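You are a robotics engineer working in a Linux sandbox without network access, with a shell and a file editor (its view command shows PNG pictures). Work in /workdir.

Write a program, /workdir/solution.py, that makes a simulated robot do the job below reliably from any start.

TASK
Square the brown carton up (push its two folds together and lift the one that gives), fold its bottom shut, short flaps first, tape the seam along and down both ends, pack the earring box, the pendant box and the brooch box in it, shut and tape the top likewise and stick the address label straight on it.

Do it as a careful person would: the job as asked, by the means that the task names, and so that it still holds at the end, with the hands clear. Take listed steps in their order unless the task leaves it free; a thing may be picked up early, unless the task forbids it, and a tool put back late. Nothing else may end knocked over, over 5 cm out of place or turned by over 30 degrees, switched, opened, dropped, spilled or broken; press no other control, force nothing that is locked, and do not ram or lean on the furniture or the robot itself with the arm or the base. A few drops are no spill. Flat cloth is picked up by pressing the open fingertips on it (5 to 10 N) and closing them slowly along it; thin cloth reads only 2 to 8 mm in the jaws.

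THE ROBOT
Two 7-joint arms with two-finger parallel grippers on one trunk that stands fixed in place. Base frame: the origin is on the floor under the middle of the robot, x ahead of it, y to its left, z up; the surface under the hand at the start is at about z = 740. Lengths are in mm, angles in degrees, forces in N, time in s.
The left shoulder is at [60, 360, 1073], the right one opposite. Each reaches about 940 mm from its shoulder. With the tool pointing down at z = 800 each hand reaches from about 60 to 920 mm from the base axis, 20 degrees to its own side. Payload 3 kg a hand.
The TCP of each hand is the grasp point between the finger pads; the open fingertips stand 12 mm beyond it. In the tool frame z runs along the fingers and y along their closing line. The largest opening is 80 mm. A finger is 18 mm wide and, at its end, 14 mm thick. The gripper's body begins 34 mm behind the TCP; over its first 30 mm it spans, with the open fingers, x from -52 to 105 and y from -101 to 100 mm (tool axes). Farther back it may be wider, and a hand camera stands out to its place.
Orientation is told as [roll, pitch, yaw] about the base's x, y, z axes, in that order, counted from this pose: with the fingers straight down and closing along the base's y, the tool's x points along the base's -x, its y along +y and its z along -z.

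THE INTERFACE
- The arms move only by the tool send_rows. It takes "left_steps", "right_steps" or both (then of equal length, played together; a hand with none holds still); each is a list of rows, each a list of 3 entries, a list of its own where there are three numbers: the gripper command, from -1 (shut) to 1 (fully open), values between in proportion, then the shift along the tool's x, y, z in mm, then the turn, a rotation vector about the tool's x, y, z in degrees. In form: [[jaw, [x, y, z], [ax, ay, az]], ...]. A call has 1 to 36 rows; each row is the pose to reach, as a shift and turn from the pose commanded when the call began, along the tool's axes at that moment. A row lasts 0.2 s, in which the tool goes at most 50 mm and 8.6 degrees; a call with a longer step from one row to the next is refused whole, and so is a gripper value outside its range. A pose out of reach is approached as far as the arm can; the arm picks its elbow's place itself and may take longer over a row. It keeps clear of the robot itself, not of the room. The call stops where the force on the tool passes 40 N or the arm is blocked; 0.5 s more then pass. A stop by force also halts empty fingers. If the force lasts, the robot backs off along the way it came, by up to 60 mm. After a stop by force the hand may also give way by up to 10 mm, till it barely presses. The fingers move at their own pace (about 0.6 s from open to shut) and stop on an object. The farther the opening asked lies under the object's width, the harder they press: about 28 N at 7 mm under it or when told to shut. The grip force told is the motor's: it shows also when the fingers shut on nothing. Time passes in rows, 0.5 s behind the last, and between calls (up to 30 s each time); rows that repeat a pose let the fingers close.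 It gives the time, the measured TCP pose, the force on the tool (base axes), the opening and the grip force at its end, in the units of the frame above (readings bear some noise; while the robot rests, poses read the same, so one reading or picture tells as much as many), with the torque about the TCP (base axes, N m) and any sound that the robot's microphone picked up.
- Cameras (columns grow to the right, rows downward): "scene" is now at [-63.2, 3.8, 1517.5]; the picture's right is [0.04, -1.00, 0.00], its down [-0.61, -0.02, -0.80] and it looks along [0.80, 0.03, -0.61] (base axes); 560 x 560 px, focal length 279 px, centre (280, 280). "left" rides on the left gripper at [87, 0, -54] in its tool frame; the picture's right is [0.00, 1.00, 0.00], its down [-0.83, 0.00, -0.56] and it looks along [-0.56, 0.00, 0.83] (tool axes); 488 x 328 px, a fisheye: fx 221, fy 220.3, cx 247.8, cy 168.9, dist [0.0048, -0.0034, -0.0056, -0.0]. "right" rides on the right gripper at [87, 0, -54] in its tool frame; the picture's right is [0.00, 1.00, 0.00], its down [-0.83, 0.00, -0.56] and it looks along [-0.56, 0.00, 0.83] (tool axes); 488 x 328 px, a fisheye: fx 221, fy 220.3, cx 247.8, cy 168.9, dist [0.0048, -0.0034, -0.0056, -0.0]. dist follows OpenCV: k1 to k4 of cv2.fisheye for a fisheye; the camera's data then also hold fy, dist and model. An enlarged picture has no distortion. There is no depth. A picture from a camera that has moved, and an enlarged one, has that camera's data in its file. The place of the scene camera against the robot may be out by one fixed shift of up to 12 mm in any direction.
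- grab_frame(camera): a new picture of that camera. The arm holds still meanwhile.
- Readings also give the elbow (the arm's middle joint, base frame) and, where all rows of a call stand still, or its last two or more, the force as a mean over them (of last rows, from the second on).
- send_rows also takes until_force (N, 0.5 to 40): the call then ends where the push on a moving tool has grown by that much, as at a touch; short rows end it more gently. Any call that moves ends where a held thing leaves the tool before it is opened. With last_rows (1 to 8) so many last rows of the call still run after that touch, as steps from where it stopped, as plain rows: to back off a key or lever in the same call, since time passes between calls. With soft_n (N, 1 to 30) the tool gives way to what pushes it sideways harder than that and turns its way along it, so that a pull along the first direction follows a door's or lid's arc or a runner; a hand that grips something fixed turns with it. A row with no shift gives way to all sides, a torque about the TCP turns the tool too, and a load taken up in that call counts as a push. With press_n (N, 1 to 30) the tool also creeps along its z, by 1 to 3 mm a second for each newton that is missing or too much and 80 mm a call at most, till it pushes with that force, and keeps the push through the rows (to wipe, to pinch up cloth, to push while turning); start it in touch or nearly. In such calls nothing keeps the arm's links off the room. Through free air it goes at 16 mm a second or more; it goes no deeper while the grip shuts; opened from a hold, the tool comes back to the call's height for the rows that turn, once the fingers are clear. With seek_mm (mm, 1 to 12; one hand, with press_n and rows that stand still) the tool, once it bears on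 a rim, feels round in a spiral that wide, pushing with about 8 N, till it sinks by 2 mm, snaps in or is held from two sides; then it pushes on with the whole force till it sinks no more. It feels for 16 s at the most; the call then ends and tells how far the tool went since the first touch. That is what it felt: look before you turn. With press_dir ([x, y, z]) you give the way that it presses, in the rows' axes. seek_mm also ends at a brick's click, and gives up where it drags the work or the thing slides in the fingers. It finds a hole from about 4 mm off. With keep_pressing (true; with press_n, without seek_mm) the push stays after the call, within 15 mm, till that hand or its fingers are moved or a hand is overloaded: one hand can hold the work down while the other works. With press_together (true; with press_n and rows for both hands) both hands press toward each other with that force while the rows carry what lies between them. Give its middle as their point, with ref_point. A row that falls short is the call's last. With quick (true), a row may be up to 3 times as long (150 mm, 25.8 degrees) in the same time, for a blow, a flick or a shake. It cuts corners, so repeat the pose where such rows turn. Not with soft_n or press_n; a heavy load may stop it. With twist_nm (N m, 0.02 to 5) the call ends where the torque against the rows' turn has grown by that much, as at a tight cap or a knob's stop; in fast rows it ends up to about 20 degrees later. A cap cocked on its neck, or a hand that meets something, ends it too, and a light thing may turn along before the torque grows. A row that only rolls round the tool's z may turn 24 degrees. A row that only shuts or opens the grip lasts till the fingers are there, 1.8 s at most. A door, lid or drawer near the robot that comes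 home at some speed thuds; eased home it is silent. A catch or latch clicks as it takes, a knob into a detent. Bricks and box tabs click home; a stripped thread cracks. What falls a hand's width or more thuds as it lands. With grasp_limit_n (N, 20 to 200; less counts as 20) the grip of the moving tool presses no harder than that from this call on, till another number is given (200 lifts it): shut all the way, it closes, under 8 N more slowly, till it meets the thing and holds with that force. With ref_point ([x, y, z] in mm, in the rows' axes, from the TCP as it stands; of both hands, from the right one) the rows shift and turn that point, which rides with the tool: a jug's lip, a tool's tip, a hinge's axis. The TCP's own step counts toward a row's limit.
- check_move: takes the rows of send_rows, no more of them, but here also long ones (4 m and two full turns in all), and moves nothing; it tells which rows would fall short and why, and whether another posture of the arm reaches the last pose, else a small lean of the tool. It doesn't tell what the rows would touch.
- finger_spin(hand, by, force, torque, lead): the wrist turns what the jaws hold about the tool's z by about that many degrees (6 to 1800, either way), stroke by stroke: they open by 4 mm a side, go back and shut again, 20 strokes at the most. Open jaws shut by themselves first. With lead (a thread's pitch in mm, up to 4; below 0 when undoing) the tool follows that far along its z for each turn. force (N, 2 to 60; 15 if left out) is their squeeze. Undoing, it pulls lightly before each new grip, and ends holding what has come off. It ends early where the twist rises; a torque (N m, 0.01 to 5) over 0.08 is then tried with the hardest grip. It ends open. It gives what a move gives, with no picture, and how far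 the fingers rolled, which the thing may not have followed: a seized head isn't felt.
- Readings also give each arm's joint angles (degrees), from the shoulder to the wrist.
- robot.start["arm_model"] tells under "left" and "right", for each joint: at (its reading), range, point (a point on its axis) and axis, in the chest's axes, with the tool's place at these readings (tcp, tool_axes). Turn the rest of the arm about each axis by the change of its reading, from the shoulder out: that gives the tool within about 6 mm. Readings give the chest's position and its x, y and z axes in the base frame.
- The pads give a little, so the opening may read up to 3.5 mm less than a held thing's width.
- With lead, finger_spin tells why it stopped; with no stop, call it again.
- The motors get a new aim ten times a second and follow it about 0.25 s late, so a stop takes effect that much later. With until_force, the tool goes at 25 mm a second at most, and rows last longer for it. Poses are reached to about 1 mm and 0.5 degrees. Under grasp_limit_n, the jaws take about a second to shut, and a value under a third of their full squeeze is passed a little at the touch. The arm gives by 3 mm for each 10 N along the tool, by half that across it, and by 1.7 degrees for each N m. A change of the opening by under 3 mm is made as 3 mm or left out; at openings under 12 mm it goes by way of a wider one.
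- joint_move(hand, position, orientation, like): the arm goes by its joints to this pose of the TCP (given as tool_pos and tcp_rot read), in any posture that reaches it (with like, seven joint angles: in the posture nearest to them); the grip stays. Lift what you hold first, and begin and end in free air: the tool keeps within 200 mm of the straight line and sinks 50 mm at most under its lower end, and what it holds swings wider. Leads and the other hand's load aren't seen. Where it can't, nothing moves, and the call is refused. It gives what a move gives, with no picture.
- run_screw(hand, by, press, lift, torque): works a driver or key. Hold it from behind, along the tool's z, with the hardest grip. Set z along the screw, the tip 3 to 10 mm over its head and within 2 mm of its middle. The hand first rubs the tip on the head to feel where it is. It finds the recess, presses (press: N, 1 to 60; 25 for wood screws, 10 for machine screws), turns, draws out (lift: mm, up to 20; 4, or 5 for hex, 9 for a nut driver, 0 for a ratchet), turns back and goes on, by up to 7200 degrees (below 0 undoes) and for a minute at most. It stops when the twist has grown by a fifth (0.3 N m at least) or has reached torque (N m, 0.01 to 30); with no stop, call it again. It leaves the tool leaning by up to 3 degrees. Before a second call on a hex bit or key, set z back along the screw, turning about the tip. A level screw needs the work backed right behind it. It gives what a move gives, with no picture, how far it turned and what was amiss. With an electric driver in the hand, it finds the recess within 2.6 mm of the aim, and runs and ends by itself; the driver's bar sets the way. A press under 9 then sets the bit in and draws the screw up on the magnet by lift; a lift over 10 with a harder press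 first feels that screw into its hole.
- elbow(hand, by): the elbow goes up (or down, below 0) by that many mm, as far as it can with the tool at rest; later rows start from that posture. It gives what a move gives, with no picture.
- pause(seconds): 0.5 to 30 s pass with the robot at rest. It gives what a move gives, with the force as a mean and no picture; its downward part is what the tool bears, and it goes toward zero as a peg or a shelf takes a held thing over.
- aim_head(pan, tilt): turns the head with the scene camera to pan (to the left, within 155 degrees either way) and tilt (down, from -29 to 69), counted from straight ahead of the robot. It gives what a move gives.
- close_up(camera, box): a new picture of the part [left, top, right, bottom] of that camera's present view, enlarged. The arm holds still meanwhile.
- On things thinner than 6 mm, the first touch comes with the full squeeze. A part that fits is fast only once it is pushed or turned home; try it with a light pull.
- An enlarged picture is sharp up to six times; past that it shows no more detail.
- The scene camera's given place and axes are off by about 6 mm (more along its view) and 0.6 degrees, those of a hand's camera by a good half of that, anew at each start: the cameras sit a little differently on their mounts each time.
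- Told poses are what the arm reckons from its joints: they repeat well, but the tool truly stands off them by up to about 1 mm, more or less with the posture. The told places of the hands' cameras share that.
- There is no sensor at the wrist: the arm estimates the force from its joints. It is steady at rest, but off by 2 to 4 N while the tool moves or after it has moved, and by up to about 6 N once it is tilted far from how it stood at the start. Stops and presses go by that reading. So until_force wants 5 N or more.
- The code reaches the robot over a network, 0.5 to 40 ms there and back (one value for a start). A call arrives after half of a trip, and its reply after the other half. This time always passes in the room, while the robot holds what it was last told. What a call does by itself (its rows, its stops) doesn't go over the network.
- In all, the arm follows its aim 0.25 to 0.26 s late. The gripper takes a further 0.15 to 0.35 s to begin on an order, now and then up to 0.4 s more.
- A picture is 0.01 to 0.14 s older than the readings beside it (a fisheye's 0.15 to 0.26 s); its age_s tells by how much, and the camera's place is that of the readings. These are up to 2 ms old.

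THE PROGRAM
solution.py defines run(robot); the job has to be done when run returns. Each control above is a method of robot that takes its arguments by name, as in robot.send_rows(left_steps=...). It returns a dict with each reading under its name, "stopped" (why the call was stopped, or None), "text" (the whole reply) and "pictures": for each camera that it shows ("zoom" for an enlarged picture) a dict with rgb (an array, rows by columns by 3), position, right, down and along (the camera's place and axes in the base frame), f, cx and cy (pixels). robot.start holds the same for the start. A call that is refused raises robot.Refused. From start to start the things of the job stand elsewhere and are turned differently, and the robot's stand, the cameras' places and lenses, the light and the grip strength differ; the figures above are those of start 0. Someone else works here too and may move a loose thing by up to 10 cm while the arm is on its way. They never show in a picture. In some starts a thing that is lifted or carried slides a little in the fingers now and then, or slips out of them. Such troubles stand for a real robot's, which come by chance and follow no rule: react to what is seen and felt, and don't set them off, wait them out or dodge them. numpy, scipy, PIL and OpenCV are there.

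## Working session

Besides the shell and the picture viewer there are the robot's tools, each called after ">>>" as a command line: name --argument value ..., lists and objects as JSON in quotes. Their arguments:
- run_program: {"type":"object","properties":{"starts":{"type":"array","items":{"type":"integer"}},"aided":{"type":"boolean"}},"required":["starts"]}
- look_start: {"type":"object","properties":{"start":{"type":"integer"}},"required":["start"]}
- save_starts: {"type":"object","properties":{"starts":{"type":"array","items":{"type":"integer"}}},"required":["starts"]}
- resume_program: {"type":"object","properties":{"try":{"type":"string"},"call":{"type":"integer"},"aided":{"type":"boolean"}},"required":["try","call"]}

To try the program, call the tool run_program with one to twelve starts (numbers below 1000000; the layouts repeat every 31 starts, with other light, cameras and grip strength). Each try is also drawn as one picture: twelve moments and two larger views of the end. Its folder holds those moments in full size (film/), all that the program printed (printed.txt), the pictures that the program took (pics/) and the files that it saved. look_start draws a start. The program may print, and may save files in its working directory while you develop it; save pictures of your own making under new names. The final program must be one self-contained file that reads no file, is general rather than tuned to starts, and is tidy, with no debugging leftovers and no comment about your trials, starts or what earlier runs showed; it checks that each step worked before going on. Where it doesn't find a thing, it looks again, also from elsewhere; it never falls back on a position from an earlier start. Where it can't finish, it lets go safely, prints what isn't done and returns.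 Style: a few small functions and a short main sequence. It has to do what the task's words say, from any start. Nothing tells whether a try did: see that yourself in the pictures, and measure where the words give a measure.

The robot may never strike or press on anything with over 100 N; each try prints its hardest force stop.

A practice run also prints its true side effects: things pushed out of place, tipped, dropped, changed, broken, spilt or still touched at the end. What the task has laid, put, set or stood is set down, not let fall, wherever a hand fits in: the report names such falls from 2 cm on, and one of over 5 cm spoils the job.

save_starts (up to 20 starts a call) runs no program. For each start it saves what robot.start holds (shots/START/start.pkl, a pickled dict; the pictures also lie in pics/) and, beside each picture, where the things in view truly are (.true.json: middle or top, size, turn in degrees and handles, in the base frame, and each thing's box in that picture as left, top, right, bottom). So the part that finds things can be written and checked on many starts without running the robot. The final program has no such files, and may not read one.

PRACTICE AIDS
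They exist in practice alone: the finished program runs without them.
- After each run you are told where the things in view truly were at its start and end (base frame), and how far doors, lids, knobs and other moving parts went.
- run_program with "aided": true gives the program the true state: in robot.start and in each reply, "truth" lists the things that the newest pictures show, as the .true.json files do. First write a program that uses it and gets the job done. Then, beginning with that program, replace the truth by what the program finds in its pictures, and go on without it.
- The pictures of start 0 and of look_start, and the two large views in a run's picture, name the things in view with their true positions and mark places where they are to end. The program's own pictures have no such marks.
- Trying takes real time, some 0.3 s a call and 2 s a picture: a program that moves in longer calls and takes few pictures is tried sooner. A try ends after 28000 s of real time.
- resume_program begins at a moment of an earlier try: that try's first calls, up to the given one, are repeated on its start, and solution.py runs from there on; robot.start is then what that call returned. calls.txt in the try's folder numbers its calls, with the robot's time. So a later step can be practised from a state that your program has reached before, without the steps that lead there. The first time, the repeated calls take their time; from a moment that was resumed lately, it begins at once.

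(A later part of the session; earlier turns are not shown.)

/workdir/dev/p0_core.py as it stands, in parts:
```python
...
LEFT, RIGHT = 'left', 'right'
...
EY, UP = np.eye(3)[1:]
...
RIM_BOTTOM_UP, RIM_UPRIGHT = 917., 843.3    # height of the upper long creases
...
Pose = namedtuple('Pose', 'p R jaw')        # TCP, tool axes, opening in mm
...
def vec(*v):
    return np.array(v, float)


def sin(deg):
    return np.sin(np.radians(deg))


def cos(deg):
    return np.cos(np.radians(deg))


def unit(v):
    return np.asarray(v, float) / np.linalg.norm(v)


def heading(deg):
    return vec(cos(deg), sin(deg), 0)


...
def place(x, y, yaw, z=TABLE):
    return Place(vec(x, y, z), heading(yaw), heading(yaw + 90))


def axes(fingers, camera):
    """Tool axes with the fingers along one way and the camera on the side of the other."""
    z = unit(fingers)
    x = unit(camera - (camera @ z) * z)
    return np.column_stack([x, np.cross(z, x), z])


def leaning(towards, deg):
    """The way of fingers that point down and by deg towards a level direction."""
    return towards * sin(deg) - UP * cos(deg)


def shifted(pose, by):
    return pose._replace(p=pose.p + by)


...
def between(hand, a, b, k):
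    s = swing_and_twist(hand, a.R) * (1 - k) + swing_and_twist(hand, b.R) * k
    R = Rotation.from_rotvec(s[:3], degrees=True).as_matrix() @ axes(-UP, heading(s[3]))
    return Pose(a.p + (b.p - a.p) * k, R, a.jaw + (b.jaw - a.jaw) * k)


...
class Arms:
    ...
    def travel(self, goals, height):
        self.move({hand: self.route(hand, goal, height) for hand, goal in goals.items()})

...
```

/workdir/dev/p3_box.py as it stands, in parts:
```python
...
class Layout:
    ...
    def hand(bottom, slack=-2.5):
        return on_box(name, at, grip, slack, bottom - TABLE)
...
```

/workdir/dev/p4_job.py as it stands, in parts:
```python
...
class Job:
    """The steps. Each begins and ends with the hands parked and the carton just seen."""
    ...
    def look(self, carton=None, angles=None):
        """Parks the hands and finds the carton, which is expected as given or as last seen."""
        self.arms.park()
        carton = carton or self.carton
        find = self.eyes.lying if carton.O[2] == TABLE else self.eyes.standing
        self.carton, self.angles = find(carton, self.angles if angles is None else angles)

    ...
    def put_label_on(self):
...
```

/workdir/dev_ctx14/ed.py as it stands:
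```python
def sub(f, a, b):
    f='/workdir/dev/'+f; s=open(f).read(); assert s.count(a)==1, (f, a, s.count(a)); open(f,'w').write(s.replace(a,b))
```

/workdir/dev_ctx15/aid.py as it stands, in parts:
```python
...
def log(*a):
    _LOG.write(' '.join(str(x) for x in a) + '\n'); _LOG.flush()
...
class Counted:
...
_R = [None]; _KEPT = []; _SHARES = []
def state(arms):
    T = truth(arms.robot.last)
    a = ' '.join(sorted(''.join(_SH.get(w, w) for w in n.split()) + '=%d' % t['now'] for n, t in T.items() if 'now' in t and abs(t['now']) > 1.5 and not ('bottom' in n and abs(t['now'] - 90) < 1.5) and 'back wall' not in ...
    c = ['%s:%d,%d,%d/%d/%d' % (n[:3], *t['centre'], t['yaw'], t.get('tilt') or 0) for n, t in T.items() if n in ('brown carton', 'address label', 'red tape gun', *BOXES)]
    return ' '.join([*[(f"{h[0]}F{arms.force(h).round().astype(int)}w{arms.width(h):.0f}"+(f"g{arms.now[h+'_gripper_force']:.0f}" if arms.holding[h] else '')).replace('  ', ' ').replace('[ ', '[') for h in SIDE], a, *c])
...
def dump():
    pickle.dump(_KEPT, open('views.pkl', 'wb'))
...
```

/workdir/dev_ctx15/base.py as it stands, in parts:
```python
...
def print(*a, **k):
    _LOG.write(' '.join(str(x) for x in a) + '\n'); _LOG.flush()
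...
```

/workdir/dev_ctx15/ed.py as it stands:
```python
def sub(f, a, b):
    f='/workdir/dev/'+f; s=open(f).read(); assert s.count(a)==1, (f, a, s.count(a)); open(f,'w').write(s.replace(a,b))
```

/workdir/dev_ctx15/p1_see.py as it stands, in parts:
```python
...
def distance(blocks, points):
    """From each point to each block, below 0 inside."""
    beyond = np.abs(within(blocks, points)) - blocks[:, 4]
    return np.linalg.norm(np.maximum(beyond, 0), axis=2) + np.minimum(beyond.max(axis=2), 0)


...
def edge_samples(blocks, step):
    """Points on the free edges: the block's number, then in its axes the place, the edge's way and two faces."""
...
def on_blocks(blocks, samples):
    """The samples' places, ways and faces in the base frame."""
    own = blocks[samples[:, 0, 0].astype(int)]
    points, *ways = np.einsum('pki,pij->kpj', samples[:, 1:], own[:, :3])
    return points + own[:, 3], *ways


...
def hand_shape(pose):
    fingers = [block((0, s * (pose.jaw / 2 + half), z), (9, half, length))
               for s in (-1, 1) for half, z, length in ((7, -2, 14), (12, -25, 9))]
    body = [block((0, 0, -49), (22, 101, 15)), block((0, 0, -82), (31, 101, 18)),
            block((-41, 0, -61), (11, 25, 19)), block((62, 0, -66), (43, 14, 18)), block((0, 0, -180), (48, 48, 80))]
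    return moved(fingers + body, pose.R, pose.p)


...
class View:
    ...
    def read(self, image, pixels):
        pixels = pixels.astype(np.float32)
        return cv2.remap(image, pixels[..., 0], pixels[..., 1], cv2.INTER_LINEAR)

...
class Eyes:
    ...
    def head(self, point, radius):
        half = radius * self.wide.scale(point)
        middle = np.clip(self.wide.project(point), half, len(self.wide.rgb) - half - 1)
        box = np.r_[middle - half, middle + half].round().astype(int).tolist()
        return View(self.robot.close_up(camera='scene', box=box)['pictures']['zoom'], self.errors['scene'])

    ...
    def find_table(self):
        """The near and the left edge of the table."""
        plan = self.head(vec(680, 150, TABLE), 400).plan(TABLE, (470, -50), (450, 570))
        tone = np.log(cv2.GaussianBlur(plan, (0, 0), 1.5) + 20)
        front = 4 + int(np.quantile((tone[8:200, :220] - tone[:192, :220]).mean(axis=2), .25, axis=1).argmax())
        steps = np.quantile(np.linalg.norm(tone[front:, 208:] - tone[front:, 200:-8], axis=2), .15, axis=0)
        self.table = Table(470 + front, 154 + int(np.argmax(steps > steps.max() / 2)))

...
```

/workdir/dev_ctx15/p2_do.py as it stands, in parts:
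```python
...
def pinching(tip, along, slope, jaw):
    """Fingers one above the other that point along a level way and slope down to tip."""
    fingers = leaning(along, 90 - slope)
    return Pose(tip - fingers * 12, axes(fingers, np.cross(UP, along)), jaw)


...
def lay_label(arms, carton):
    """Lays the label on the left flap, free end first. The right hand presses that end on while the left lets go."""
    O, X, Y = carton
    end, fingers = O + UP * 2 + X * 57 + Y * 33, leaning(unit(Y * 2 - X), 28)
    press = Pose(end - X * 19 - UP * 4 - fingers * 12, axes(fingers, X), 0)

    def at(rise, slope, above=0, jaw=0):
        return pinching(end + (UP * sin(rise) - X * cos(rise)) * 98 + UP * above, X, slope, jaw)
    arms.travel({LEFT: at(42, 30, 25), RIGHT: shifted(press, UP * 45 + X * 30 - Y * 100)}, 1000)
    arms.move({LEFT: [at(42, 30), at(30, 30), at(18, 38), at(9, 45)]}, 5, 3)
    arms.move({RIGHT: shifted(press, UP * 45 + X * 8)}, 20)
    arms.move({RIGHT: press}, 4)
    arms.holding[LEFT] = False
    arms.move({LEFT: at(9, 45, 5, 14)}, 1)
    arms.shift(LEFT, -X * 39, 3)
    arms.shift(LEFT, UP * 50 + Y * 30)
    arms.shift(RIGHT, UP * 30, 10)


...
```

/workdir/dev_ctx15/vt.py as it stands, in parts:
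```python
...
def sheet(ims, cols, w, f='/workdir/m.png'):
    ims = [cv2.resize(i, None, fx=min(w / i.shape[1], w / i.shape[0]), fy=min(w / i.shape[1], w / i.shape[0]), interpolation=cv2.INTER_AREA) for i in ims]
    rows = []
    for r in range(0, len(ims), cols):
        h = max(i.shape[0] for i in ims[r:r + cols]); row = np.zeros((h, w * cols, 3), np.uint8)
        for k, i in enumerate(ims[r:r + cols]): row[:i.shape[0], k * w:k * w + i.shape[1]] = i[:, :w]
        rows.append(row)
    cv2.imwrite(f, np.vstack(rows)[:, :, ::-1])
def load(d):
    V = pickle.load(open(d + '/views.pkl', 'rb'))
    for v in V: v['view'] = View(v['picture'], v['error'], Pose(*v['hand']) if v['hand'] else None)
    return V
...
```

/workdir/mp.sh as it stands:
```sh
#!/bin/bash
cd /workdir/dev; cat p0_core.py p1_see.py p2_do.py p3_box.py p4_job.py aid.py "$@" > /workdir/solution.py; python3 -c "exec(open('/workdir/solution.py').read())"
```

```bash
cd /workdir && cat > dev/e50.py <<'E'

ERR = [[2.33, 10.93, -10.17, 0.31, -0.5, -0.43], [-3.45, 0.07, -0.0, -0.16, 0.28, 0.58], [3.39, 4.2, -5.26, 0.21, 0.13, 0.37]]
def setup(robot):
    _R[0] = r = Counted(robot)
    r.start = {**robot.start, 'pictures': robot.grab_frame(camera='scene')['pictures']}
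    if 'left_tool_pos' not in r.start: r.start = {**robot.pause(seconds=.5), 'pictures': r.start['pictures']}
    job = Job(r); arms, eyes = job.arms, job.eyes
    for e, v in zip(eyes.errors.values(), ERR): e[:] = v
    eyes.find_table(); print(eyes.table)
    job.carton = place(635, -150, -5, RIM_UPRIGHT); job.angles = []
    job.look()
    return job, arms, eyes, r
def run(robot):
    job, arms, eyes, r = setup(robot)
    att = arms.attempt
    def attempt(*a, **k):
        res = att(*a, **k)
        if sys._getframe(1).f_back.f_code.co_name in ('lay_label', 'shift', 'travel'):
            eyes.head(job.carton.O + job.carton.Y * 33, 130); eyes.hand(RIGHT); log('      ', state(arms))
        return res
    arms.attempt = attempt
    try:
        job.put_label_on(); print('done')
    except Failed as e: print(e)
    finally: dump()
E
./mp.sh e50.py
```

```text
(no output)
```

>>> resume_program --try "094_start234" --call 382 --aided true

```text
start 234: the program ran to its end; ended at 927 s after 50 calls; force stops 0; side effects: none; picture: runs/095_start234/film.png
truly, at the start (base frame, mm): brown carton middle [691.0, -157.0, 742.0], turned -94.0 degrees; earring box middle [645.0, 122.0, 755.0], turned 70.0 degrees; brown carton inside top [646.0, -154.0, 818.0], turned -94.0 degrees; pendant box middle [607.0, 253.0, 754.0], turned -72.0 degrees; brooch box middle [717.0, 11.0, 756.0], turned -74.0 degrees; address label middle [812.0, 129.0, 815.0], turned -77.0 degrees; brown carton back bottom flap middle [590.0, -300.0, 751.0], turned to 0.0 degrees (shut 90.0, open 0.0); brown carton front bottom flap middle [602.0, -150.0, 742.0], turned to 0.0 degrees (shut 90.0, open 0.0); brown carton left bottom flap middle [609.0, -116.0,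 748.0], turned to 0.0 degrees (shut 90.0, open 0.0); brown carton back wall middle [679.0, -307.0, 751.0], turned to 178.0 degrees (shut 90.0, open 0.0); brown carton left wall middle [693.0, -122.0, 748.0], turned to 2.0 degrees (shut 90.0, open 0.0); brown carton back top flap middle [768.0, -314.0, 751.0], turned to 0.0 degrees (shut 90.0, open 0.0); brown carton front top flap middle [779.0, -164.0, 742.0], turned to 0.0 degrees (shut 90.0, open 0.0); label feeder middle [838.0, 134.0, 777.0], turned -77.0 degrees; brown carton left top flap middle [778.0, -129.0, 748.0], turned to 0.0 degrees (shut 90.0, open 0.0); red tape gun middle [777.0, -512.0, 769.0], turned 8.0 degrees
truly, at the end (base frame, mm): brown carton middle [631.0, -216.0, 792.0], turned 176.0 degrees; earring box middle [633.0, -132.0, 758.0], turned -4.0 degrees; brown carton inside top [636.0, -139.0, 748.0], turned 176.0 degrees; pendant box middle [629.0, -134.0, 787.0], turned -5.0 degrees; brooch box middle [627.0, -133.0, 817.0], turned 175.0 degrees; address label middle [635.0, -104.0, 846.0], turned -95.0 degrees; brown carton front top flap middle [633.0, -178.0, 843.0], turned to 90.2 degrees (shut 90.0, open 0.0); brown carton right top flap middle [560.0, -133.0, 839.0], turned to 90.0 degrees (shut 90.0, open 0.0); red tape gun middle [789.0, -511.0, 769.0], turned 8.0 degrees; brown carton right wall middle [522.0, -131.0, 792.0], turned to 88.1 degrees (shut 90.0, open 0.0)
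truly, parts that move: brown carton back bottom flap turns from 90 (shut) to 0 (open) degrees: 0 at the start, 0 to 90.3 on the way, 90 at the end; brown carton front bottom flap turns from 90 (shut) to 0 (open) degrees: 0 at the start, 0 to 90.3 on the way, 90 at the end; brown carton left bottom flap turns from 90 (shut) to 0 (open) degrees: 0 at the start, 0 to 165.2 on the way, 89.7 at the end; brown carton back wall turns from 90 (shut) to 0 (open) degrees: 178 at the start, 45 to 178 on the way, 91.9 at the end; brown carton left wall turns from 90 (shut) to 0 (open) degrees: 2 at the start, 2 to 135 on the way, 88.1 at the end; brown carton back top flap turns from 90 (shut) to 0 (open) degrees: 0 at the start, -98 to 90.3 on the way, 90.3 at the end; brown carton front top flap turns from 90 (shut) to 0 (open) degrees: 0 at the start, -95.4 to 90.4 on the way, 90.2 at the end; brown carton left top flap turns from 90 (shut) to 0 (open) degrees: 0 at the start, 0 to 163.8 on the way, 90 at the end
Table(front=536, left=361)
done
```

```bash
cd /workdir && cut -c1-220 runs/095_start234/log.txt; python3 - <<'E'
exec(open('/workdir/dev/vt.py').read())
V = load('runs/095_start234')
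print([(v['n'], v['camera']) for v in V])
S=[v['picture']['rgb'] for v in V if v['camera']=='scene'][4:]
sheet(S, 4, 300)
E
```

```text
#2 park:3 lF[0 -2 -1]w80 rF[1 1 0]w80 Ft=90 Rt=90 bro:634,-216,792/176/90 ear:638,-133,759/-5/0 pen:638,-135,788/-5/0 bro:638,-135,818/175/0 add:812,129,815/-77/0 red:789,-511,769/8/0   
   see #3 s standing [ 639 -140   -5] 0.74,0.82,0.82 err [-0.1 -0.5 -0.8]
   see #4 address label NONE 0.29 None
   see #5 s address label [817 128  12] 0.48,0.98 err [ 4.5 -1.4 -0.9]
#6 take_label:6 lF[-2 0 -1]w34 rF[0 0 1]w80 Bt=90 Ft=90 Lt=90 Lw=88 Rt=90 bro:634,-216,792/176/90 ear:638,-133,759/-5/0 pen:638,-135,788/-5/0 bro:638,-135,818/175/0 add:812,129,815/-77/0 05:57:38  
       lF[-1 1 -2]w34 rF[1 0 1]w80 Bt=90 Ft=90 Lt=90 Lw=88 Rt=90 bro:634,-216,792/176/90 ear:638,-133,759/-5/0 pen:638,-135,788/-5/0 bro:638,-135,818/175/0 add:812,129,815/-77/0
#10 take_label:7 lF[-1 1 -2]w34 rF[1 0 1]w80 Bt=90 Ft=90 Lt=90 Lw=88 Rt=90 bro:634,-216,792/176/90 ear:638,-133,759/-5/0 pen:638,-135,788/-5/0 bro:638,-135,818/175/0 add:812,129,815/-77/0 05:57:41  
#11 take_label:8 lF[3 1 2]w0 rF[2 0 1]w80 Bt=90 Ft=90 Lt=90 Lw=88 Rt=90 bro:634,-216,792/176/90 ear:638,-133,759/-5/0 pen:638,-135,788/-5/0 bro:638,-135,818/175/0 add:806,127,840/-78/41 05:57:43  
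#12 grip:5 lF[2 0 3]w0 rF[2 0 1]w80 Bt=90 Ft=90 Lt=90 Lw=88 Rt=90 bro:634,-216,792/176/90 ear:638,-133,759/-5/0 pen:638,-135,788/-5/0 bro:638,-135,818/175/0 add:806,127,840/-78/42   
#13 take_label:10 lF[0 3 -1]w1g25 rF[2 0 1]w80 Bt=90 Ft=90 Lt=90 Lw=88 Rt=90 bro:634,-216,792/176/90 ear:638,-133,759/-5/0 pen:638,-135,788/-5/0 bro:638,-135,818/175/0 add:763,118,884/-78/53 05:57:51  
#15 lay_label:8 lF[-1 3 -2]w0g25 rF[1 2 1]w0 Bt=90 Ft=90 Lt=90 Lw=88 Rt=90 bro:634,-216,792/176/90 ear:638,-133,759/-5/0 pen:638,-135,788/-5/0 bro:638,-135,818/175/0 add:655,-106,910/-95/41 05:58:02  
       lF[-1 3 -2]w0g25 rF[1 2 1]w0 Bt=90 Ft=90 Lt=90 Lw=88 Rt=90 bro:634,-216,792/176/90 ear:638,-133,759/-5/0 pen:638,-135,788/-5/0 bro:638,-135,818/175/0 add:654,-106,909/-95/44
#19 lay_label:9 lF[-3 1 -1]w0g24 rF[0 0 2]w0 Bt=90 Ft=90 Lt=90 Lw=88 Rt=90 bro:632,-214,793/176/90 ear:634,-131,759/-4/0 pen:630,-133,788/-5/0 bro:628,-132,818/176/0 add:641,-104,859/-95/2 05:58:10  
       lF[-3 1 -1]w0g25 rF[0 1 2]w0 Bt=90 Ft=90 Lt=90 Lw=88 Rt=90 bro:631,-216,793/175/90 ear:633,-132,759/-4/0 pen:629,-134,788/-5/0 bro:628,-133,818/175/0 add:641,-105,859/-95/2
#23 lay_label:10 lF[-2 0 -2]w0g25 rF[2 0 0]w0 Bt=90 Ft=90 Lt=90 Lw=88 Rt=90 bro:631,-216,792/176/90 ear:633,-132,759/-4/0 pen:630,-134,787/-5/0 bro:628,-134,817/175/0 add:641,-105,859/-95/2 05:58:16  
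       lF[-2 1 -2]w0g25 rF[2 0 0]w0 Bt=90 Ft=90 Lt=90 Lw=88 Rt=90 bro:631,-216,794/176/90 ear:633,-133,759/-4/1 pen:629,-135,788/-5/1 bro:628,-134,818/176/1 add:641,-105,859/-95/1
#27 lay_label:11 lF[-2 1 -3]w0g26 rF[-3 0 18]w0 Bt=90 Ft=90 Lt=89 Lw=88 Rt=89 bro:631,-216,792/176/90 ear:633,-132,758/-4/0 pen:630,-134,787/-5/0 bro:628,-134,817/176/0 add:641,-104,859/-95/1 05:58:23  
       lF[-1 0 -3]w0g25 rF[-2 0 18]w0 Bt=90 Ft=90 Lt=90 Lw=88 Rt=90 bro:631,-216,792/176/90 ear:633,-132,758/-4/0 pen:630,-134,787/-5/0 bro:628,-134,817/176/0 add:641,-104,859/-95/1
#31 lay_label:13 lF[-3 1 -2]w14 rF[-3 0 18]w0 Bt=90 Ft=90 Lt=90 Lw=88 Rt=90 bro:631,-216,792/176/90 ear:633,-132,758/-4/0 pen:630,-134,787/-5/0 bro:628,-134,817/175/0 add:640,-104,857/-95/0 05:58:29  
       lF[-3 1 -2]w14 rF[-2 0 18]w0 Bt=90 Ft=90 Lt=90 Lw=88 Rt=90 bro:631,-216,792/176/90 ear:633,-132,758/-4/0 pen:630,-134,787/-5/0 bro:628,-134,817/175/0 add:640,-104,857/-95/0
#35 lay_label:14 lF[0 1 -1]w14 rF[-2 -2 17]w0 Bt=90 Ft=90 Lt=90 Lw=88 Rt=90 bro:631,-216,792/176/90 ear:633,-132,758/-4/0 pen:630,-134,787/-5/0 bro:628,-134,817/175/0 add:636,-104,846/-95/0 05:58:35  
       lF[0 1 -1]w14 rF[-2 -1 17]w0 Bt=90 Ft=90 Lt=90 Lw=88 Rt=90 bro:631,-216,792/176/90 ear:633,-132,758/-4/0 pen:630,-134,787/-5/0 bro:628,-134,817/175/0 add:636,-104,846/-95/0
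#39 lay_label:15 lF[0 2 -2]w14 rF[-2 -2 16]w0 Bt=90 Ft=90 Lt=90 Lw=88 Rt=90 bro:631,-216,792/176/90 ear:633,-132,758/-4/0 pen:630,-134,787/-5/0 bro:628,-134,817/175/0 add:636,-104,846/-95/0 05:58:39  
       lF[0 2 -1]w14 rF[-2 -1 17]w0 Bt=90 Ft=90 Lt=90 Lw=88 Rt=90 bro:631,-216,792/176/90 ear:633,-132,758/-4/0 pen:630,-134,787/-5/0 bro:628,-134,817/175/0 add:636,-104,846/-95/0
#43 lay_label:16 lF[0 2 -1]w14 rF[3 2 0]w0 Bt=90 Ft=90 Lt=90 Lw=88 Rt=90 bro:631,-216,792/176/90 ear:633,-132,758/-4/0 pen:629,-134,787/-5/0 bro:627,-133,817/175/0 add:635,-104,846/-95/0 05:58:42  
       lF[0 2 -1]w14 rF[2 2 0]w0 Bt=90 Ft=90 Lt=90 Lw=88 Rt=90 bro:631,-216,792/176/90 ear:633,-132,758/-4/0 pen:629,-134,787/-5/0 bro:627,-133,817/175/0 add:635,-104,846/-95/0
#47 park:3 lF[0 -1 -2]w80 rF[3 1 0]w80 Ft=90 Rt=90 bro:631,-216,792/176/90 ear:633,-132,758/-4/0 pen:629,-134,787/-5/0 bro:627,-133,817/175/0 add:635,-104,846/-95/0 red:789,-511,769/8/0   
   see #48 s standing [ 635 -140   -4] 0.73,0.80,0.81 err [-1.4 -0.1 -0.5]
   see #49 s address label [ 637 -104   -6] 0.99 err [ 1.9 -0.1 -0.7]
[(1, 'scene'), (3, 'scene'), (4, 'scene'), (5, 'scene'), (7, 'scene'), (9, 'right'), (16, 'scene'), (18, 'right'), (20, 'scene'), (22, 'right'), (24, 'scene'), (26, 'right'), (28, 'scene'), (30, 'right'), (32, 'scene'), (34, 'right'), (36, 'scene'), (38, 'right'), (40, 'scene'), (42, 'right'), (44, 'scene'), (46, 'right'), (48, 'scene'), (49, 'scene')]
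```

View /workdir/m.png

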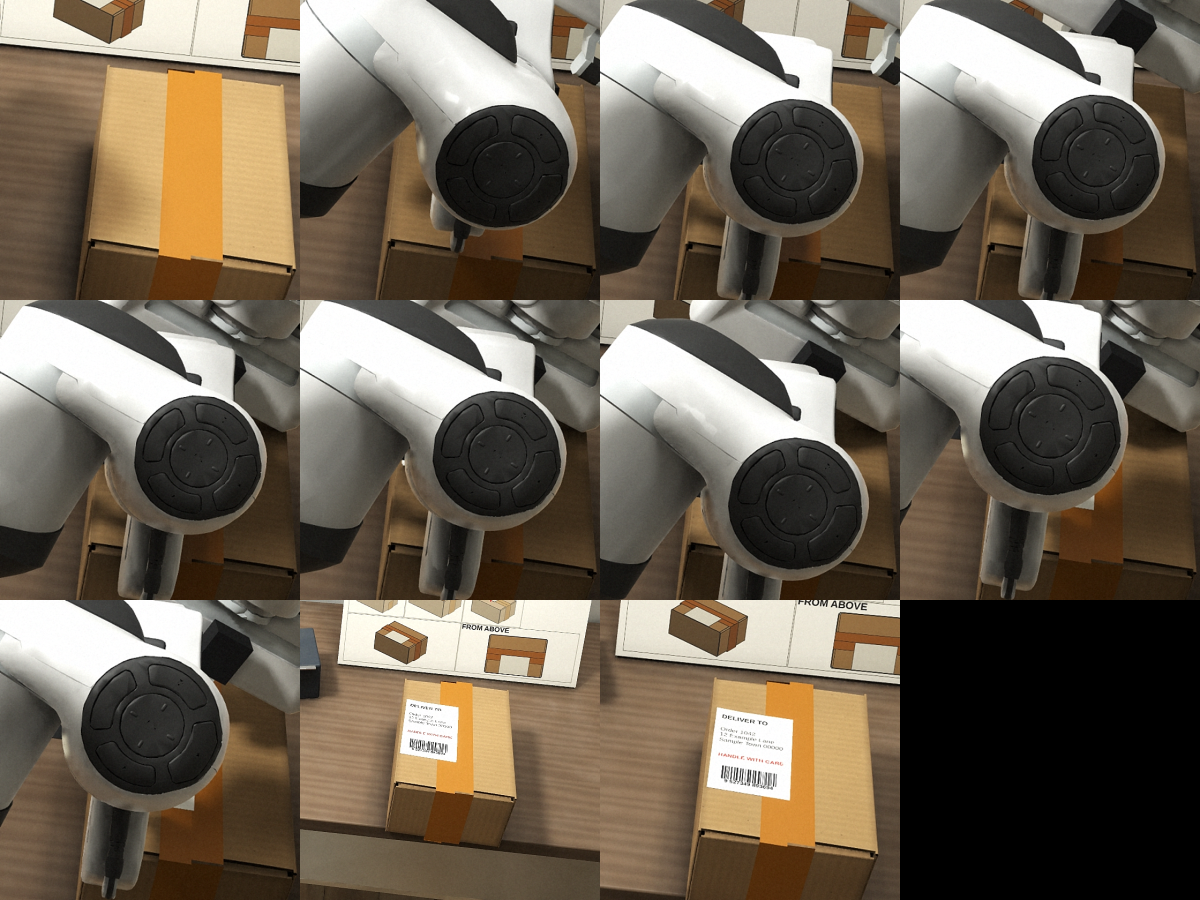

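```bash
cd /workdir && cat > dev/e51.py <<'E'

def run(robot):
    print(robot.start['text'][:900])
    _R[0] = r = Counted(robot)
    r.start = {**robot.start, 'pictures': robot.grab_frame(camera='scene')['pictures']}
    job = Job(r); arms, eyes = job.arms, job.eyes
    eyes.head(vec(640, -110, 860), 220); eyes.hand(RIGHT); eyes.hand(LEFT); print(state(arms))
    dump()
E
./mp.sh e51.py
```

```text
(no output)
```

>>> resume_program --try "094_start234" --call 395 --aided true

```text
start 234: the program ran to its end; ended at 901 s after 6 calls; force stops 1, the hardest at 40 N; side effects: post label is still touched; picture: runs/096_start234/film.png
truly, at the start (base frame, mm): brown carton middle [691.0, -157.0, 742.0], turned -94.0 degrees; earring box middle [645.0, 122.0, 755.0], turned 70.0 degrees; brown carton inside top [646.0, -154.0, 818.0], turned -94.0 degrees; pendant box middle [607.0, 253.0, 754.0], turned -72.0 degrees; brooch box middle [717.0, 11.0, 756.0], turned -74.0 degrees; address label middle [812.0, 129.0, 815.0], turned -77.0 degrees; brown carton back bottom flap middle [590.0, -300.0, 751.0], turned to 0.0 degrees (shut 90.0, open 0.0); brown carton front bottom flap middle [602.0, -150.0, 742.0], turned to 0.0 degrees (shut 90.0, open 0.0); brown carton left bottom flap middle [609.0, -116.0, 748.0], turned to 0.0 degrees (shut 90.0, open 0.0); brown carton back wall middle [679.0, -307.0, 751.0], turned to 178.0 degrees (shut 90.0, open 0.0); brown carton left wall middle [693.0, -122.0, 748.0], turned to 2.0 degrees (shut 90.0, open 0.0); brown carton back top flap middle [768.0, -314.0, 751.0], turned to 0.0 degrees (shut 90.0, open 0.0); brown carton front top flap middle [779.0, -164.0, 742.0], turned to 0.0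 degrees (shut 90.0, open 0.0); label feeder middle [838.0, 134.0, 777.0], turned -77.0 degrees; brown carton left top flap middle [778.0, -129.0, 748.0], turned to 0.0 degrees (shut 90.0, open 0.0); red tape gun middle [777.0, -512.0, 769.0], turned 8.0 degrees
truly, at the end (base frame, mm): brown carton middle [616.0, -214.0, 792.0], turned 176.0 degrees; address label middle [643.0, -105.0, 859.0], turned -95.0 degrees; brown carton left top flap middle [692.0, -143.0, 839.0], turned to 90.0 degrees (shut 90.0, open 0.0); brown carton back top flap middle [619.0, -98.0, 843.0], turned to 90.3 degrees (shut 90.0, open 0.0); brown carton right top flap middle [545.0, -130.0, 839.0], turned to 90.1 degrees (shut 90.0, open 0.0); brown carton front top flap middle [618.0, -176.0, 843.0], turned to 90.2 degrees (shut 90.0, open 0.0); brown carton left wall middle [730.0, -145.0, 792.0], turned to 88.1 degrees (shut 90.0, open 0.0); brown carton back wall middle [622.0, -60.0, 792.0], turned to 91.9 degrees (shut 90.0, open 0.0); brown carton right wall middle [507.0, -128.0, 792.0], turned to 88.1 degrees (shut 90.0, open 0.0); brown carton back bottom flap middle [619.0, -98.0, 742.0], turned to 90.0 degrees (shut 90.0, open 0.0); carton leaflet middle [987.0, -172.0, 873.0], turned -92.0 degrees; label feeder middle [838.0, 134.0, 777.0], turned -77.0 degrees; red tape gun middle [789.0, -511.0, 769.0], turned 8.0 degrees
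truly, parts that move: brown carton back bottom flap turns from 90 (shut) to 0 (open) degrees: 0 at the start, 0 to 90 on the way, 90 at the end; brown carton front bottom flap turns from 90 (shut) to 0 (open) degrees: 0 at the start, 0 to 0 on the way, 0 at the end; brown carton left bottom flap turns from 90 (shut) to 0 (open) degrees: 0 at the start, 0 to 0 on the way, 0 at the end; brown carton back wall turns from 90 (shut) to 0 (open) degrees: 178 at the start, 91.9 to 178 on the way, 91.9 at the end; brown carton left wall turns from 90 (shut) to 0 (open) degrees: 2 at the start, 2 to 88.1 on the way, 88.1 at the end; brown carton back top flap turns from 90 (shut) to 0 (open) degrees: 0 at the start, 0 to 90.3 on the way, 90.3 at the end; brown carton front top flap turns from 90 (shut) to 0 (open) degrees: 0 at the start, 0 to 90.3 on the way, 90.2 at the end; brown carton left top flap turns from 90 (shut) to 0 (open) degrees: 0 at the start, 0 to 90 on the way, 90 at the end
t: 898.6
left_tool_pos: [593.1, -102.9, 873.0]
left_tcp_rot: [42.0, 0.1, -95.3]
left_contact_force: [-1.2, 1.3, -0.2]
left_ft_torque: [-0.18, 0.02, 0.09]
left_grip_width: 0.3
left_gripper_force: 25.3
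left_joint angles: [30.2, 35.9, 12.9, 104.3, -86.3, 28.9, 18.5]
left_elbow: [267.0, 218.0, 1282.2]
right_tool_pos: [685.6, -116.4, 864.1]
right_tcp_rot: [-26.0, -10.5, -179.7]
right_contact_force: [1.0, 2.7, 0.4]
right_ft_torque: [-0.17, 0.25, 0.11]
right_grip_width: 0.0
right_gripper_force: 19.4
right_joint angles: [4.5, 38.9, 13.0, 95.9, 25.3, 51.8, -179.7]
right_elbow: [319.0, -321.2, 1269.0]
right joints allow a turn about the tool's z of: [310.0, -70.0]
chest position: [0.0, -0.2, 1073.1]
chest axes: [[1.0, 0.0, 0.0], [0.0, 1.0, 0.0001], [0.0, -0.0001, 1.0]]
head pan, tilt: [8.0, 42.7]
stops so far: 1, the hardest at 40 N
stopped in row 11 (left hand): the force on the tool passed its l
lF[-1 1 -1]w0 rF[1 2 0]w0 Bt=90 Ft=90 Lt=90 Lw=88 Rt=90 bro:616,-214,792/176/90 add:643,-105,859/-95/2 red:789,-511,769/8/0
```

```bash
cd /workdir && python3 - <<'E'
exec(open('/workdir/dev/vt.py').read())
V = load('runs/096_start234')
S=[v['picture']['rgb'] for v in V]
W = load('runs/095_start234')
S+=[v['picture']['rgb'] for v in W if v['n'] in (22,26,30)]
sheet(S, 3, 400)
for v in V[-1:]+[w for w in W if w['n'] in (22,26,30)]: print(v['truth'].get('address label'))
E
```

```text
{'name': 'address label', 'centre': [643.0, -105.0, 859.0], 'size': [76.0, 114.0, 0.0], 'yaw': -95.0, 'tilt': 2, 'foot_top_z': [844.0, 874.0]}
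{'name': 'address label', 'centre': [641.0, -105.0, 859.0], 'size': [76.0, 114.0, 0.0], 'yaw': -95.0, 'tilt': 2, 'foot_top_z': [845.0, 873.0]}
{'name': 'address label', 'centre': [641.0, -105.0, 859.0], 'size': [76.0, 114.0, 0.0], 'yaw': -95.0, 'tilt': 1, 'foot_top_z': [845.0, 874.0]}
{'name': 'address label', 'centre': [641.0, -104.0, 859.0], 'size': [76.0, 114.0, 0.0], 'yaw': -95.0, 'tilt': 1, 'foot_top_z': [844.0, 873.0]}
```

View /workdir/m.png

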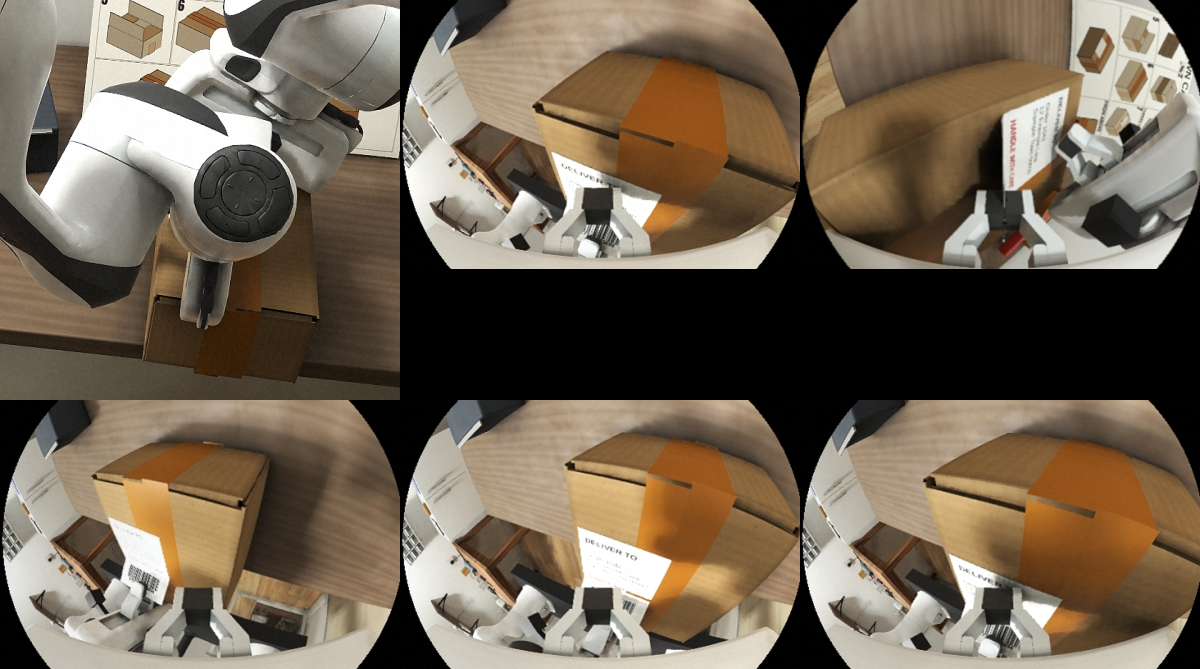

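```bash
cd /workdir && cat > dev/e51.py <<'E'

def run(robot):
    print(robot.start['text'][:330], robot.start['stopped'])
    _R[0] = r = Counted(robot)
    r.start = {**robot.start, 'pictures': robot.grab_frame(camera='scene')['pictures']}
    job = Job(r); arms, eyes = job.arms, job.eyes
    print(state(arms))
    eyes.head(vec(640, -110, 860), 220); eyes.hand(RIGHT); eyes.hand(LEFT); print(state(arms))
    arms.aim[RIGHT] = arms.aim[RIGHT]._replace(jaw=0); arms.aim[LEFT] = arms.aim[LEFT]._replace(jaw=0)
    X = heading(-5.3)
    for k in (30, 3, 3, 3, 3, 3):
        s = arms.attempt({RIGHT: shifted(arms.aim[RIGHT], -(UP * 45 + X * 8) * k / 45)}, 4)
        eyes.hand(RIGHT); print(s, arms.now['left_tool_pos'], arms.now['right_tool_pos'], state(arms))
    dump()
E
./mp.sh e51.py
```

```text
(no output)
```

>>> resume_program --try "094_start234" --call 394 --aided true

```text
start 234: the program ran to its end; ended at 911 s after 24 calls; force stops 1, the hardest at 40 N; side effects: post label is still touched; carton back top is still touched; picture: runs/097_start234/film.png
truly, at the start (base frame, mm): brown carton middle [691.0, -157.0, 742.0], turned -94.0 degrees; earring box middle [645.0, 122.0, 755.0], turned 70.0 degrees; brown carton inside top [646.0, -154.0, 818.0], turned -94.0 degrees; pendant box middle [607.0, 253.0, 754.0], turned -72.0 degrees; brooch box middle [717.0, 11.0, 756.0], turned -74.0 degrees; address label middle [812.0, 129.0, 815.0], turned -77.0 degrees; brown carton back bottom flap middle [590.0, -300.0, 751.0], turned to 0.0 degrees (shut 90.0, open 0.0); brown carton front bottom flap middle [602.0, -150.0, 742.0], turned to 0.0 degrees (shut 90.0, open 0.0); brown carton left bottom flap middle [609.0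, -116.0, 748.0], turned to 0.0 degrees (shut 90.0, open 0.0); brown carton back wall middle [679.0, -307.0, 751.0], turned to 178.0 degrees (shut 90.0, open 0.0); brown carton left wall middle [693.0, -122.0, 748.0], turned to 2.0 degrees (shut 90.0, open 0.0); brown carton back top flap middle [768.0, -314.0, 751.0], turned to 0.0 degrees (shut 90.0, open 0.0); brown carton front top flap middle [779.0, -164.0, 742.0], turned to 0.0 degrees (shut 90.0, open 0.0); label feeder middle [838.0, 134.0, 777.0], turned -77.0 degrees; brown carton left top flap middle [778.0, -129.0, 748.0], turned to 0.0 degrees (shut 90.0, open 0.0); red tape gun middle [777.0, -512.0, 769.0], turned 8.0 degrees
truly, at the end (base frame, mm): brown carton middle [614.0, -215.0, 793.0], turned 175.0 degrees; address label middle [643.0, -105.0, 859.0], turned -95.0 degrees; brown carton left top flap middle [692.0, -145.0, 839.0], turned to 90.0 degrees (shut 90.0, open 0.0); brown carton back top flap middle [619.0, -99.0, 843.0], turned to 90.3 degrees (shut 90.0, open 0.0); brown carton right top flap middle [545.0, -131.0, 839.0], turned to 90.0 degrees (shut 90.0, open 0.0); brown carton front top flap middle [618.0, -177.0, 843.0], turned to 90.2 degrees (shut 90.0, open 0.0); brown carton left wall middle [730.0, -147.0, 792.0], turned to 88.1 degrees (shut 90.0, open 0.0); brown carton back wall middle [622.0, -61.0, 793.0], turned to 91.9 degrees (shut 90.0, open 0.0); brown carton right wall middle [507.0, -129.0, 793.0], turned to 88.1 degrees (shut 90.0, open 0.0); brown carton back bottom flap middle [619.0, -99.0, 742.0], turned to 90.0 degrees (shut 90.0, open 0.0); brown carton right bottom flap middle [545.0, -131.0, 746.0], turned to 89.7 degrees (shut 90.0, open 0.0);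 carton leaflet middle [987.0, -172.0, 873.0], turned -92.0 degrees; label feeder middle [838.0, 134.0, 777.0], turned -77.0 degrees; red tape gun middle [789.0, -511.0, 769.0], turned 8.0 degrees
truly, parts that move: brown carton back bottom flap turns from 90 (shut) to 0 (open) degrees: 0 at the start, 0 to 90 on the way, 90 at the end; brown carton front bottom flap turns from 90 (shut) to 0 (open) degrees: 0 at the start, 0 to 90 on the way, 90 at the end; brown carton left bottom flap turns from 90 (shut) to 0 (open) degrees: 0 at the start, 0 to 0 on the way, 0 at the end; brown carton back wall turns from 90 (shut) to 0 (open) degrees: 178 at the start, 91.9 to 178 on the way, 91.9 at the end; brown carton left wall turns from 90 (shut) to 0 (open) degrees: 2 at the start, 2 to 88.1 on the way, 88.1 at the end; brown carton back top flap turns from 90 (shut) to 0 (open) degrees: 0 at the start, 0 to 90.3 on the way, 90.3 at the end; brown carton front top flap turns from 90 (shut) to 0 (open) degrees: 0 at the start, 0 to 90.3 on the way, 90.2 at the end; brown carton left top flap turns from 90 (shut) to 0 (open) degrees: 0 at the start, 0 to 90.2 on the way, 90 at the end
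t: 896.0
left_tool_pos: [595.1, -103.8, 880.3]
left_tcp_rot: [44.1, 0.1, -94.9]
left_contact_force: [2.6, 1.5, 21.2]
left_ft_torque: [0.06, 0.88, 0.24]
left_grip_width: 1.2
left_gripper_force: 25.3
left_joint angles: [31.1, 35.3, 12.3, 104.3, -88.6, 29.9, 21.1]
left_elbow: [264.0, 217.0, 1284.2]
right_tool_pos: [689.2, -116.2, 8 None
lF[3 2 21]w1 rF[1 0 2]w0 Bt=90 Ft=90 Rt=90 bro:616,-214,802/176/90 add:646,-106,868/-95/7 red:789,-511,769/8/0
lF[2 3 22]w1 rF[1 0 0]w0 Bt=90 Ft=90 Lt=90 Lw=88 Rt=90 bro:616,-214,802/176/90 add:646,-106,868/-95/7 red:789,-511,769/8/0
stopped in row 8 (left hand): the force on the tool passed its limit at 40 N (the readings are from after the stop); the commanded pose is now the measured one [593.8, -102.8, 873.7] [684.5, -116.6, 868.4] lF[-2 2 -2]w0 rF[1 3 0]w0 Bt=90 Ft=90 Lt=90 Lw=88 Rt=90 bro:615,-216,792/176/90 add:644,-105,860/-95/2 red:789,-511,769/8/0
None [593.9, -102.7, 873.7] [684.5, -116.5, 865.1] lF[-1 2 -1]w0 rF[1 1 0]w0 Bt=90 Ft=90 Lt=90 Lw=88 Rt=90 bro:615,-215,792/176/90 add:644,-105,860/-95/2 red:789,-511,769/8/0
None [593.8, -102.5, 873.0] [683.7, -116.6, 862.9] lF[-2 3 -1]w0 rF[0 0 5]w0 Bt=90 Ft=90 Lt=90 Lw=88 Rt=90 bro:615,-215,792/176/90 add:644,-105,859/-95/1 red:789,-511,769/8/0
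None [593.6, -102.4, 872.7] [683.2, -116.4, 862.4] lF[-4 3 -3]w0 rF[1 1 9]w0 Bt=90 Ft=90 Lt=90 Lw=88 Rt=90 bro:614,-215,792/175/90 add:643,-105,859/-95/1 red:789,-511,769/8/0
None [593.6, -102.3, 873.0] [683.1, -116.4, 862.1] lF[-3 2 -4]w0 rF[0 1 13]w0 Bt=90 Ft=90 Lt=90 Lw=88 Rt=90 bro:614,-215,792/175/90 add:643,-105,859/-95/1 red:789,-511,769/8/0
None [593.7, -102.3, 873.1] [683.3, -116.5, 861.6] lF[-2 2 -4]w0 rF[-2 0 18]w0 Bt=90 Ft=90 Lt=90 Lw=88 Rt=90 bro:614,-215,793/175/90 add:643,-105,859/-95/1 red:789,-511,769/8/0
```

```bash
cd /workdir; cat > /tmp/c.py <<'E'
exec(open('/workdir/dev/vt.py').read())
carton = place(0,0,0,RIM_UPRIGHT); O,X,Y = carton
pts = np.array([O + X*x + Y*y + UP*3.5 for x in np.linspace(-113.5, 113.5, 60) for y in np.linspace(-78,78,40)])
def clear(endx, way):
    end = O + UP*2 + X*endx + Y*33
    at = lambda rise, slope: pinching(end + (UP*sin(rise) - X*cos(rise))*98, X, slope, 0)
    out=[]
    for a,b in zip(way, way[1:]):
        for k in (0,.5,1):
            d = distance(hand_shape(between(LEFT, at(*a), at(*b), k))[4:], pts).min(); out.append(round(float(d),1))
    return out
print(clear(57, [(42,30),(30,30),(18,38),(9,45)]))
print(clear(57, [(48,38),(30,40),(18,45),(9,50)]))
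print(clear(47, [(48,38),(30,40),(18,45),(9,50)]))
print(clear(42, [(42,30),(30,33),(18,40),(9,45)]))
print(clear(45, [(46,35),(30,38),(18,43),(9,48)]))
E
python3 /tmp/c.py
```

```text
[0.1, -5.5, -4.4, -4.4, -0.2, 2.8, 2.8, 3.5, 3.7]
[20.1, 10.7, 10.9, 10.9, 11.7, 11.7, 11.7, 10.7, 9.2]
[20.4, 17.1, 18.6, 18.6, 19.1, 18.8, 18.8, 17.4, 15.6]
[6.4, 9.8, 12.6, 12.6, 15.2, 16.8, 16.8, 15.8, 14.3]
[13.7, 14.7, 17.2, 17.2, 17.9, 17.9, 17.9, 16.7, 15.0]
```

View /workdir/runs/094_start234/pics/000_scene.png

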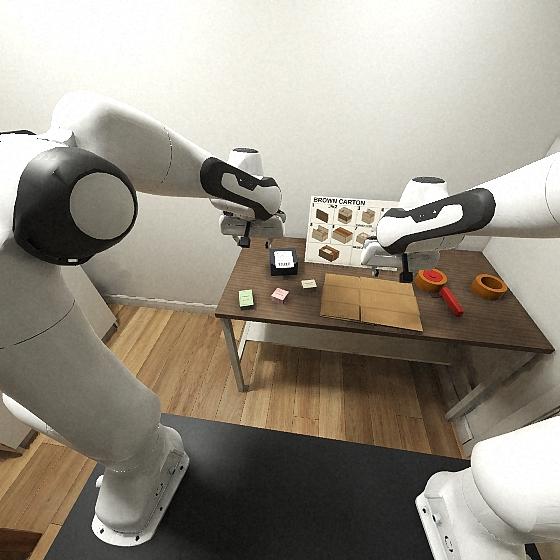

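```bash
cd /workdir && cat >> /tmp/c.py <<'E'
end = O + UP*2 + X*57 + Y*33
fingers = leaning(unit(Y * 2 - X), 28); press = Pose(end - X * 19 - UP * 4 - fingers * 12, axes(fingers, X), 0)
for slope in (45, 48, 50, 52):
    L = hand_shape(pinching(end + (UP*sin(9) - X*cos(9))*98 + UP*5, X, slope, 14)); Rr = hand_shape(press)
    P = on_blocks(Rr, edge_samples(Rr, 4))[0]; Q = on_blocks(L, edge_samples(L, 4))[0]
    print(slope, min(distance(L, P).min(), distance(Rr, Q).min()))
print(clear(55, [(48,38),(30,40),(18,45),(9,50)]))
E
python3 /tmp/c.py | tail -5
python3 - <<'E'
exec(open('/workdir/dev/ed.py').read())
sub('p2_do.py', "arms.travel({LEFT: at(42, 30, 25), RIGHT", "arms.travel({LEFT: at(48, 38, 25), RIGHT")
sub('p2_do.py', "[at(42, 30), at(30, 30), at(18, 38), at(9, 45)]", "[at(48, 38), at(30, 40), at(18, 45), at(9, 50)]")
sub('p2_do.py', "at(9, 45, 5, 14)", "at(9, 50, 5, 14)")
E
./mp.sh e50.py
```

```text
45 15.512012478803745
48 10.111887327943407
50 6.6008561383823
52 3.2113433804100375
[20.1, 11.6, 12.5, 12.5, 13.2, 13.1, 13.1, 12.0, 10.5]
```

>>> resume_program --try "094_start234" --call 382 --aided true

```text
start 234: the program ran to its end; ended at 930 s after 50 calls; force stops 0; side effects: none; picture: runs/098_start234/film.png
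truly, at the start (base frame, mm): brown carton middle [691.0, -157.0, 742.0], turned -94.0 degrees; earring box middle [645.0, 122.0, 755.0], turned 70.0 degrees; brown carton inside top [646.0, -154.0, 818.0], turned -94.0 degrees; pendant box middle [607.0, 253.0, 754.0], turned -72.0 degrees; brooch box middle [717.0, 11.0, 756.0], turned -74.0 degrees; address label middle [812.0, 129.0, 815.0], turned -77.0 degrees; brown carton back bottom flap middle [590.0, -300.0, 751.0], turned to 0.0 degrees (shut 90.0, open 0.0); brown carton front bottom flap middle [602.0, -150.0, 742.0], turned to 0.0 degrees (shut 90.0, open 0.0); brown carton left bottom flap middle [609.0, -116.0, 748.0], turned to 0.0 degrees (shut 90.0, open 0.0); brown carton back wall middle [679.0, -307.0, 751.0], turned to 178.0 degrees (shut 90.0, open 0.0); brown carton left wall middle [693.0, -122.0, 748.0], turned to 2.0 degrees (shut 90.0, open 0.0); brown carton back top flap middle [768.0, -314.0, 751.0], turned to 0.0 degrees (shut 90.0, open 0.0); brown carton front top flap middle [779.0, -164.0, 742.0], turned to 0.0 degrees (shut 90.0, open 0.0); label feeder middle [838.0, 134.0, 777.0], turned -77.0 degrees; brown carton left top flap middle [778.0, -129.0, 748.0], turned to 0.0 degrees (shut 90.0, open 0.0); red tape gun middle [777.0, -512.0, 769.0], turned 8.0 degrees
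truly, at the end (base frame, mm): brown carton middle [630.0, -217.0, 792.0], turned 176.0 degrees; address label middle [637.0, -106.0, 845.0], turned -95.0 degrees; brown carton front top flap middle [633.0, -179.0, 843.0], turned to 90.2 degrees (shut 90.0, open 0.0); brown carton right top flap middle [560.0, -133.0, 839.0], turned to 90.0 degrees (shut 90.0, open 0.0); red tape gun middle [789.0, -511.0, 769.0], turned 8.0 degrees; brown carton right wall middle [522.0, -131.0, 792.0], turned to 88.1 degrees (shut 90.0, open 0.0)
truly, parts that move: brown carton back bottom flap turns from 90 (shut) to 0 (open) degrees: 0 at the start, 0 to 90 on the way, 90 at the end; brown carton front bottom flap turns from 90 (shut) to 0 (open) degrees: 0 at the start, 0 to 0 on the way, 0 at the end; brown carton left bottom flap turns from 90 (shut) to 0 (open) degrees: 0 at the start, 0 to 89.7 on the way, 89.7 at the end; brown carton back wall turns from 90 (shut) to 0 (open) degrees: 178 at the start, 91.9 to 178 on the way, 91.9 at the end; brown carton left wall turns from 90 (shut) to 0 (open) degrees: 2 at the start, 2 to 88.1 on the way, 88.1 at the end; brown carton back top flap turns from 90 (shut) to 0 (open) degrees: 0 at the start, 0 to 90.3 on the way, 90.3 at the end; brown carton front top flap turns from 90 (shut) to 0 (open) degrees: 0 at the start, 0 to 90.3 on the way, 90.2 at the end; brown carton left top flap turns from 90 (shut) to 0 (open) degrees: 0 at the start, 0 to 90 on the way, 90 at the end
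Table(front=537, left=361)
done
```

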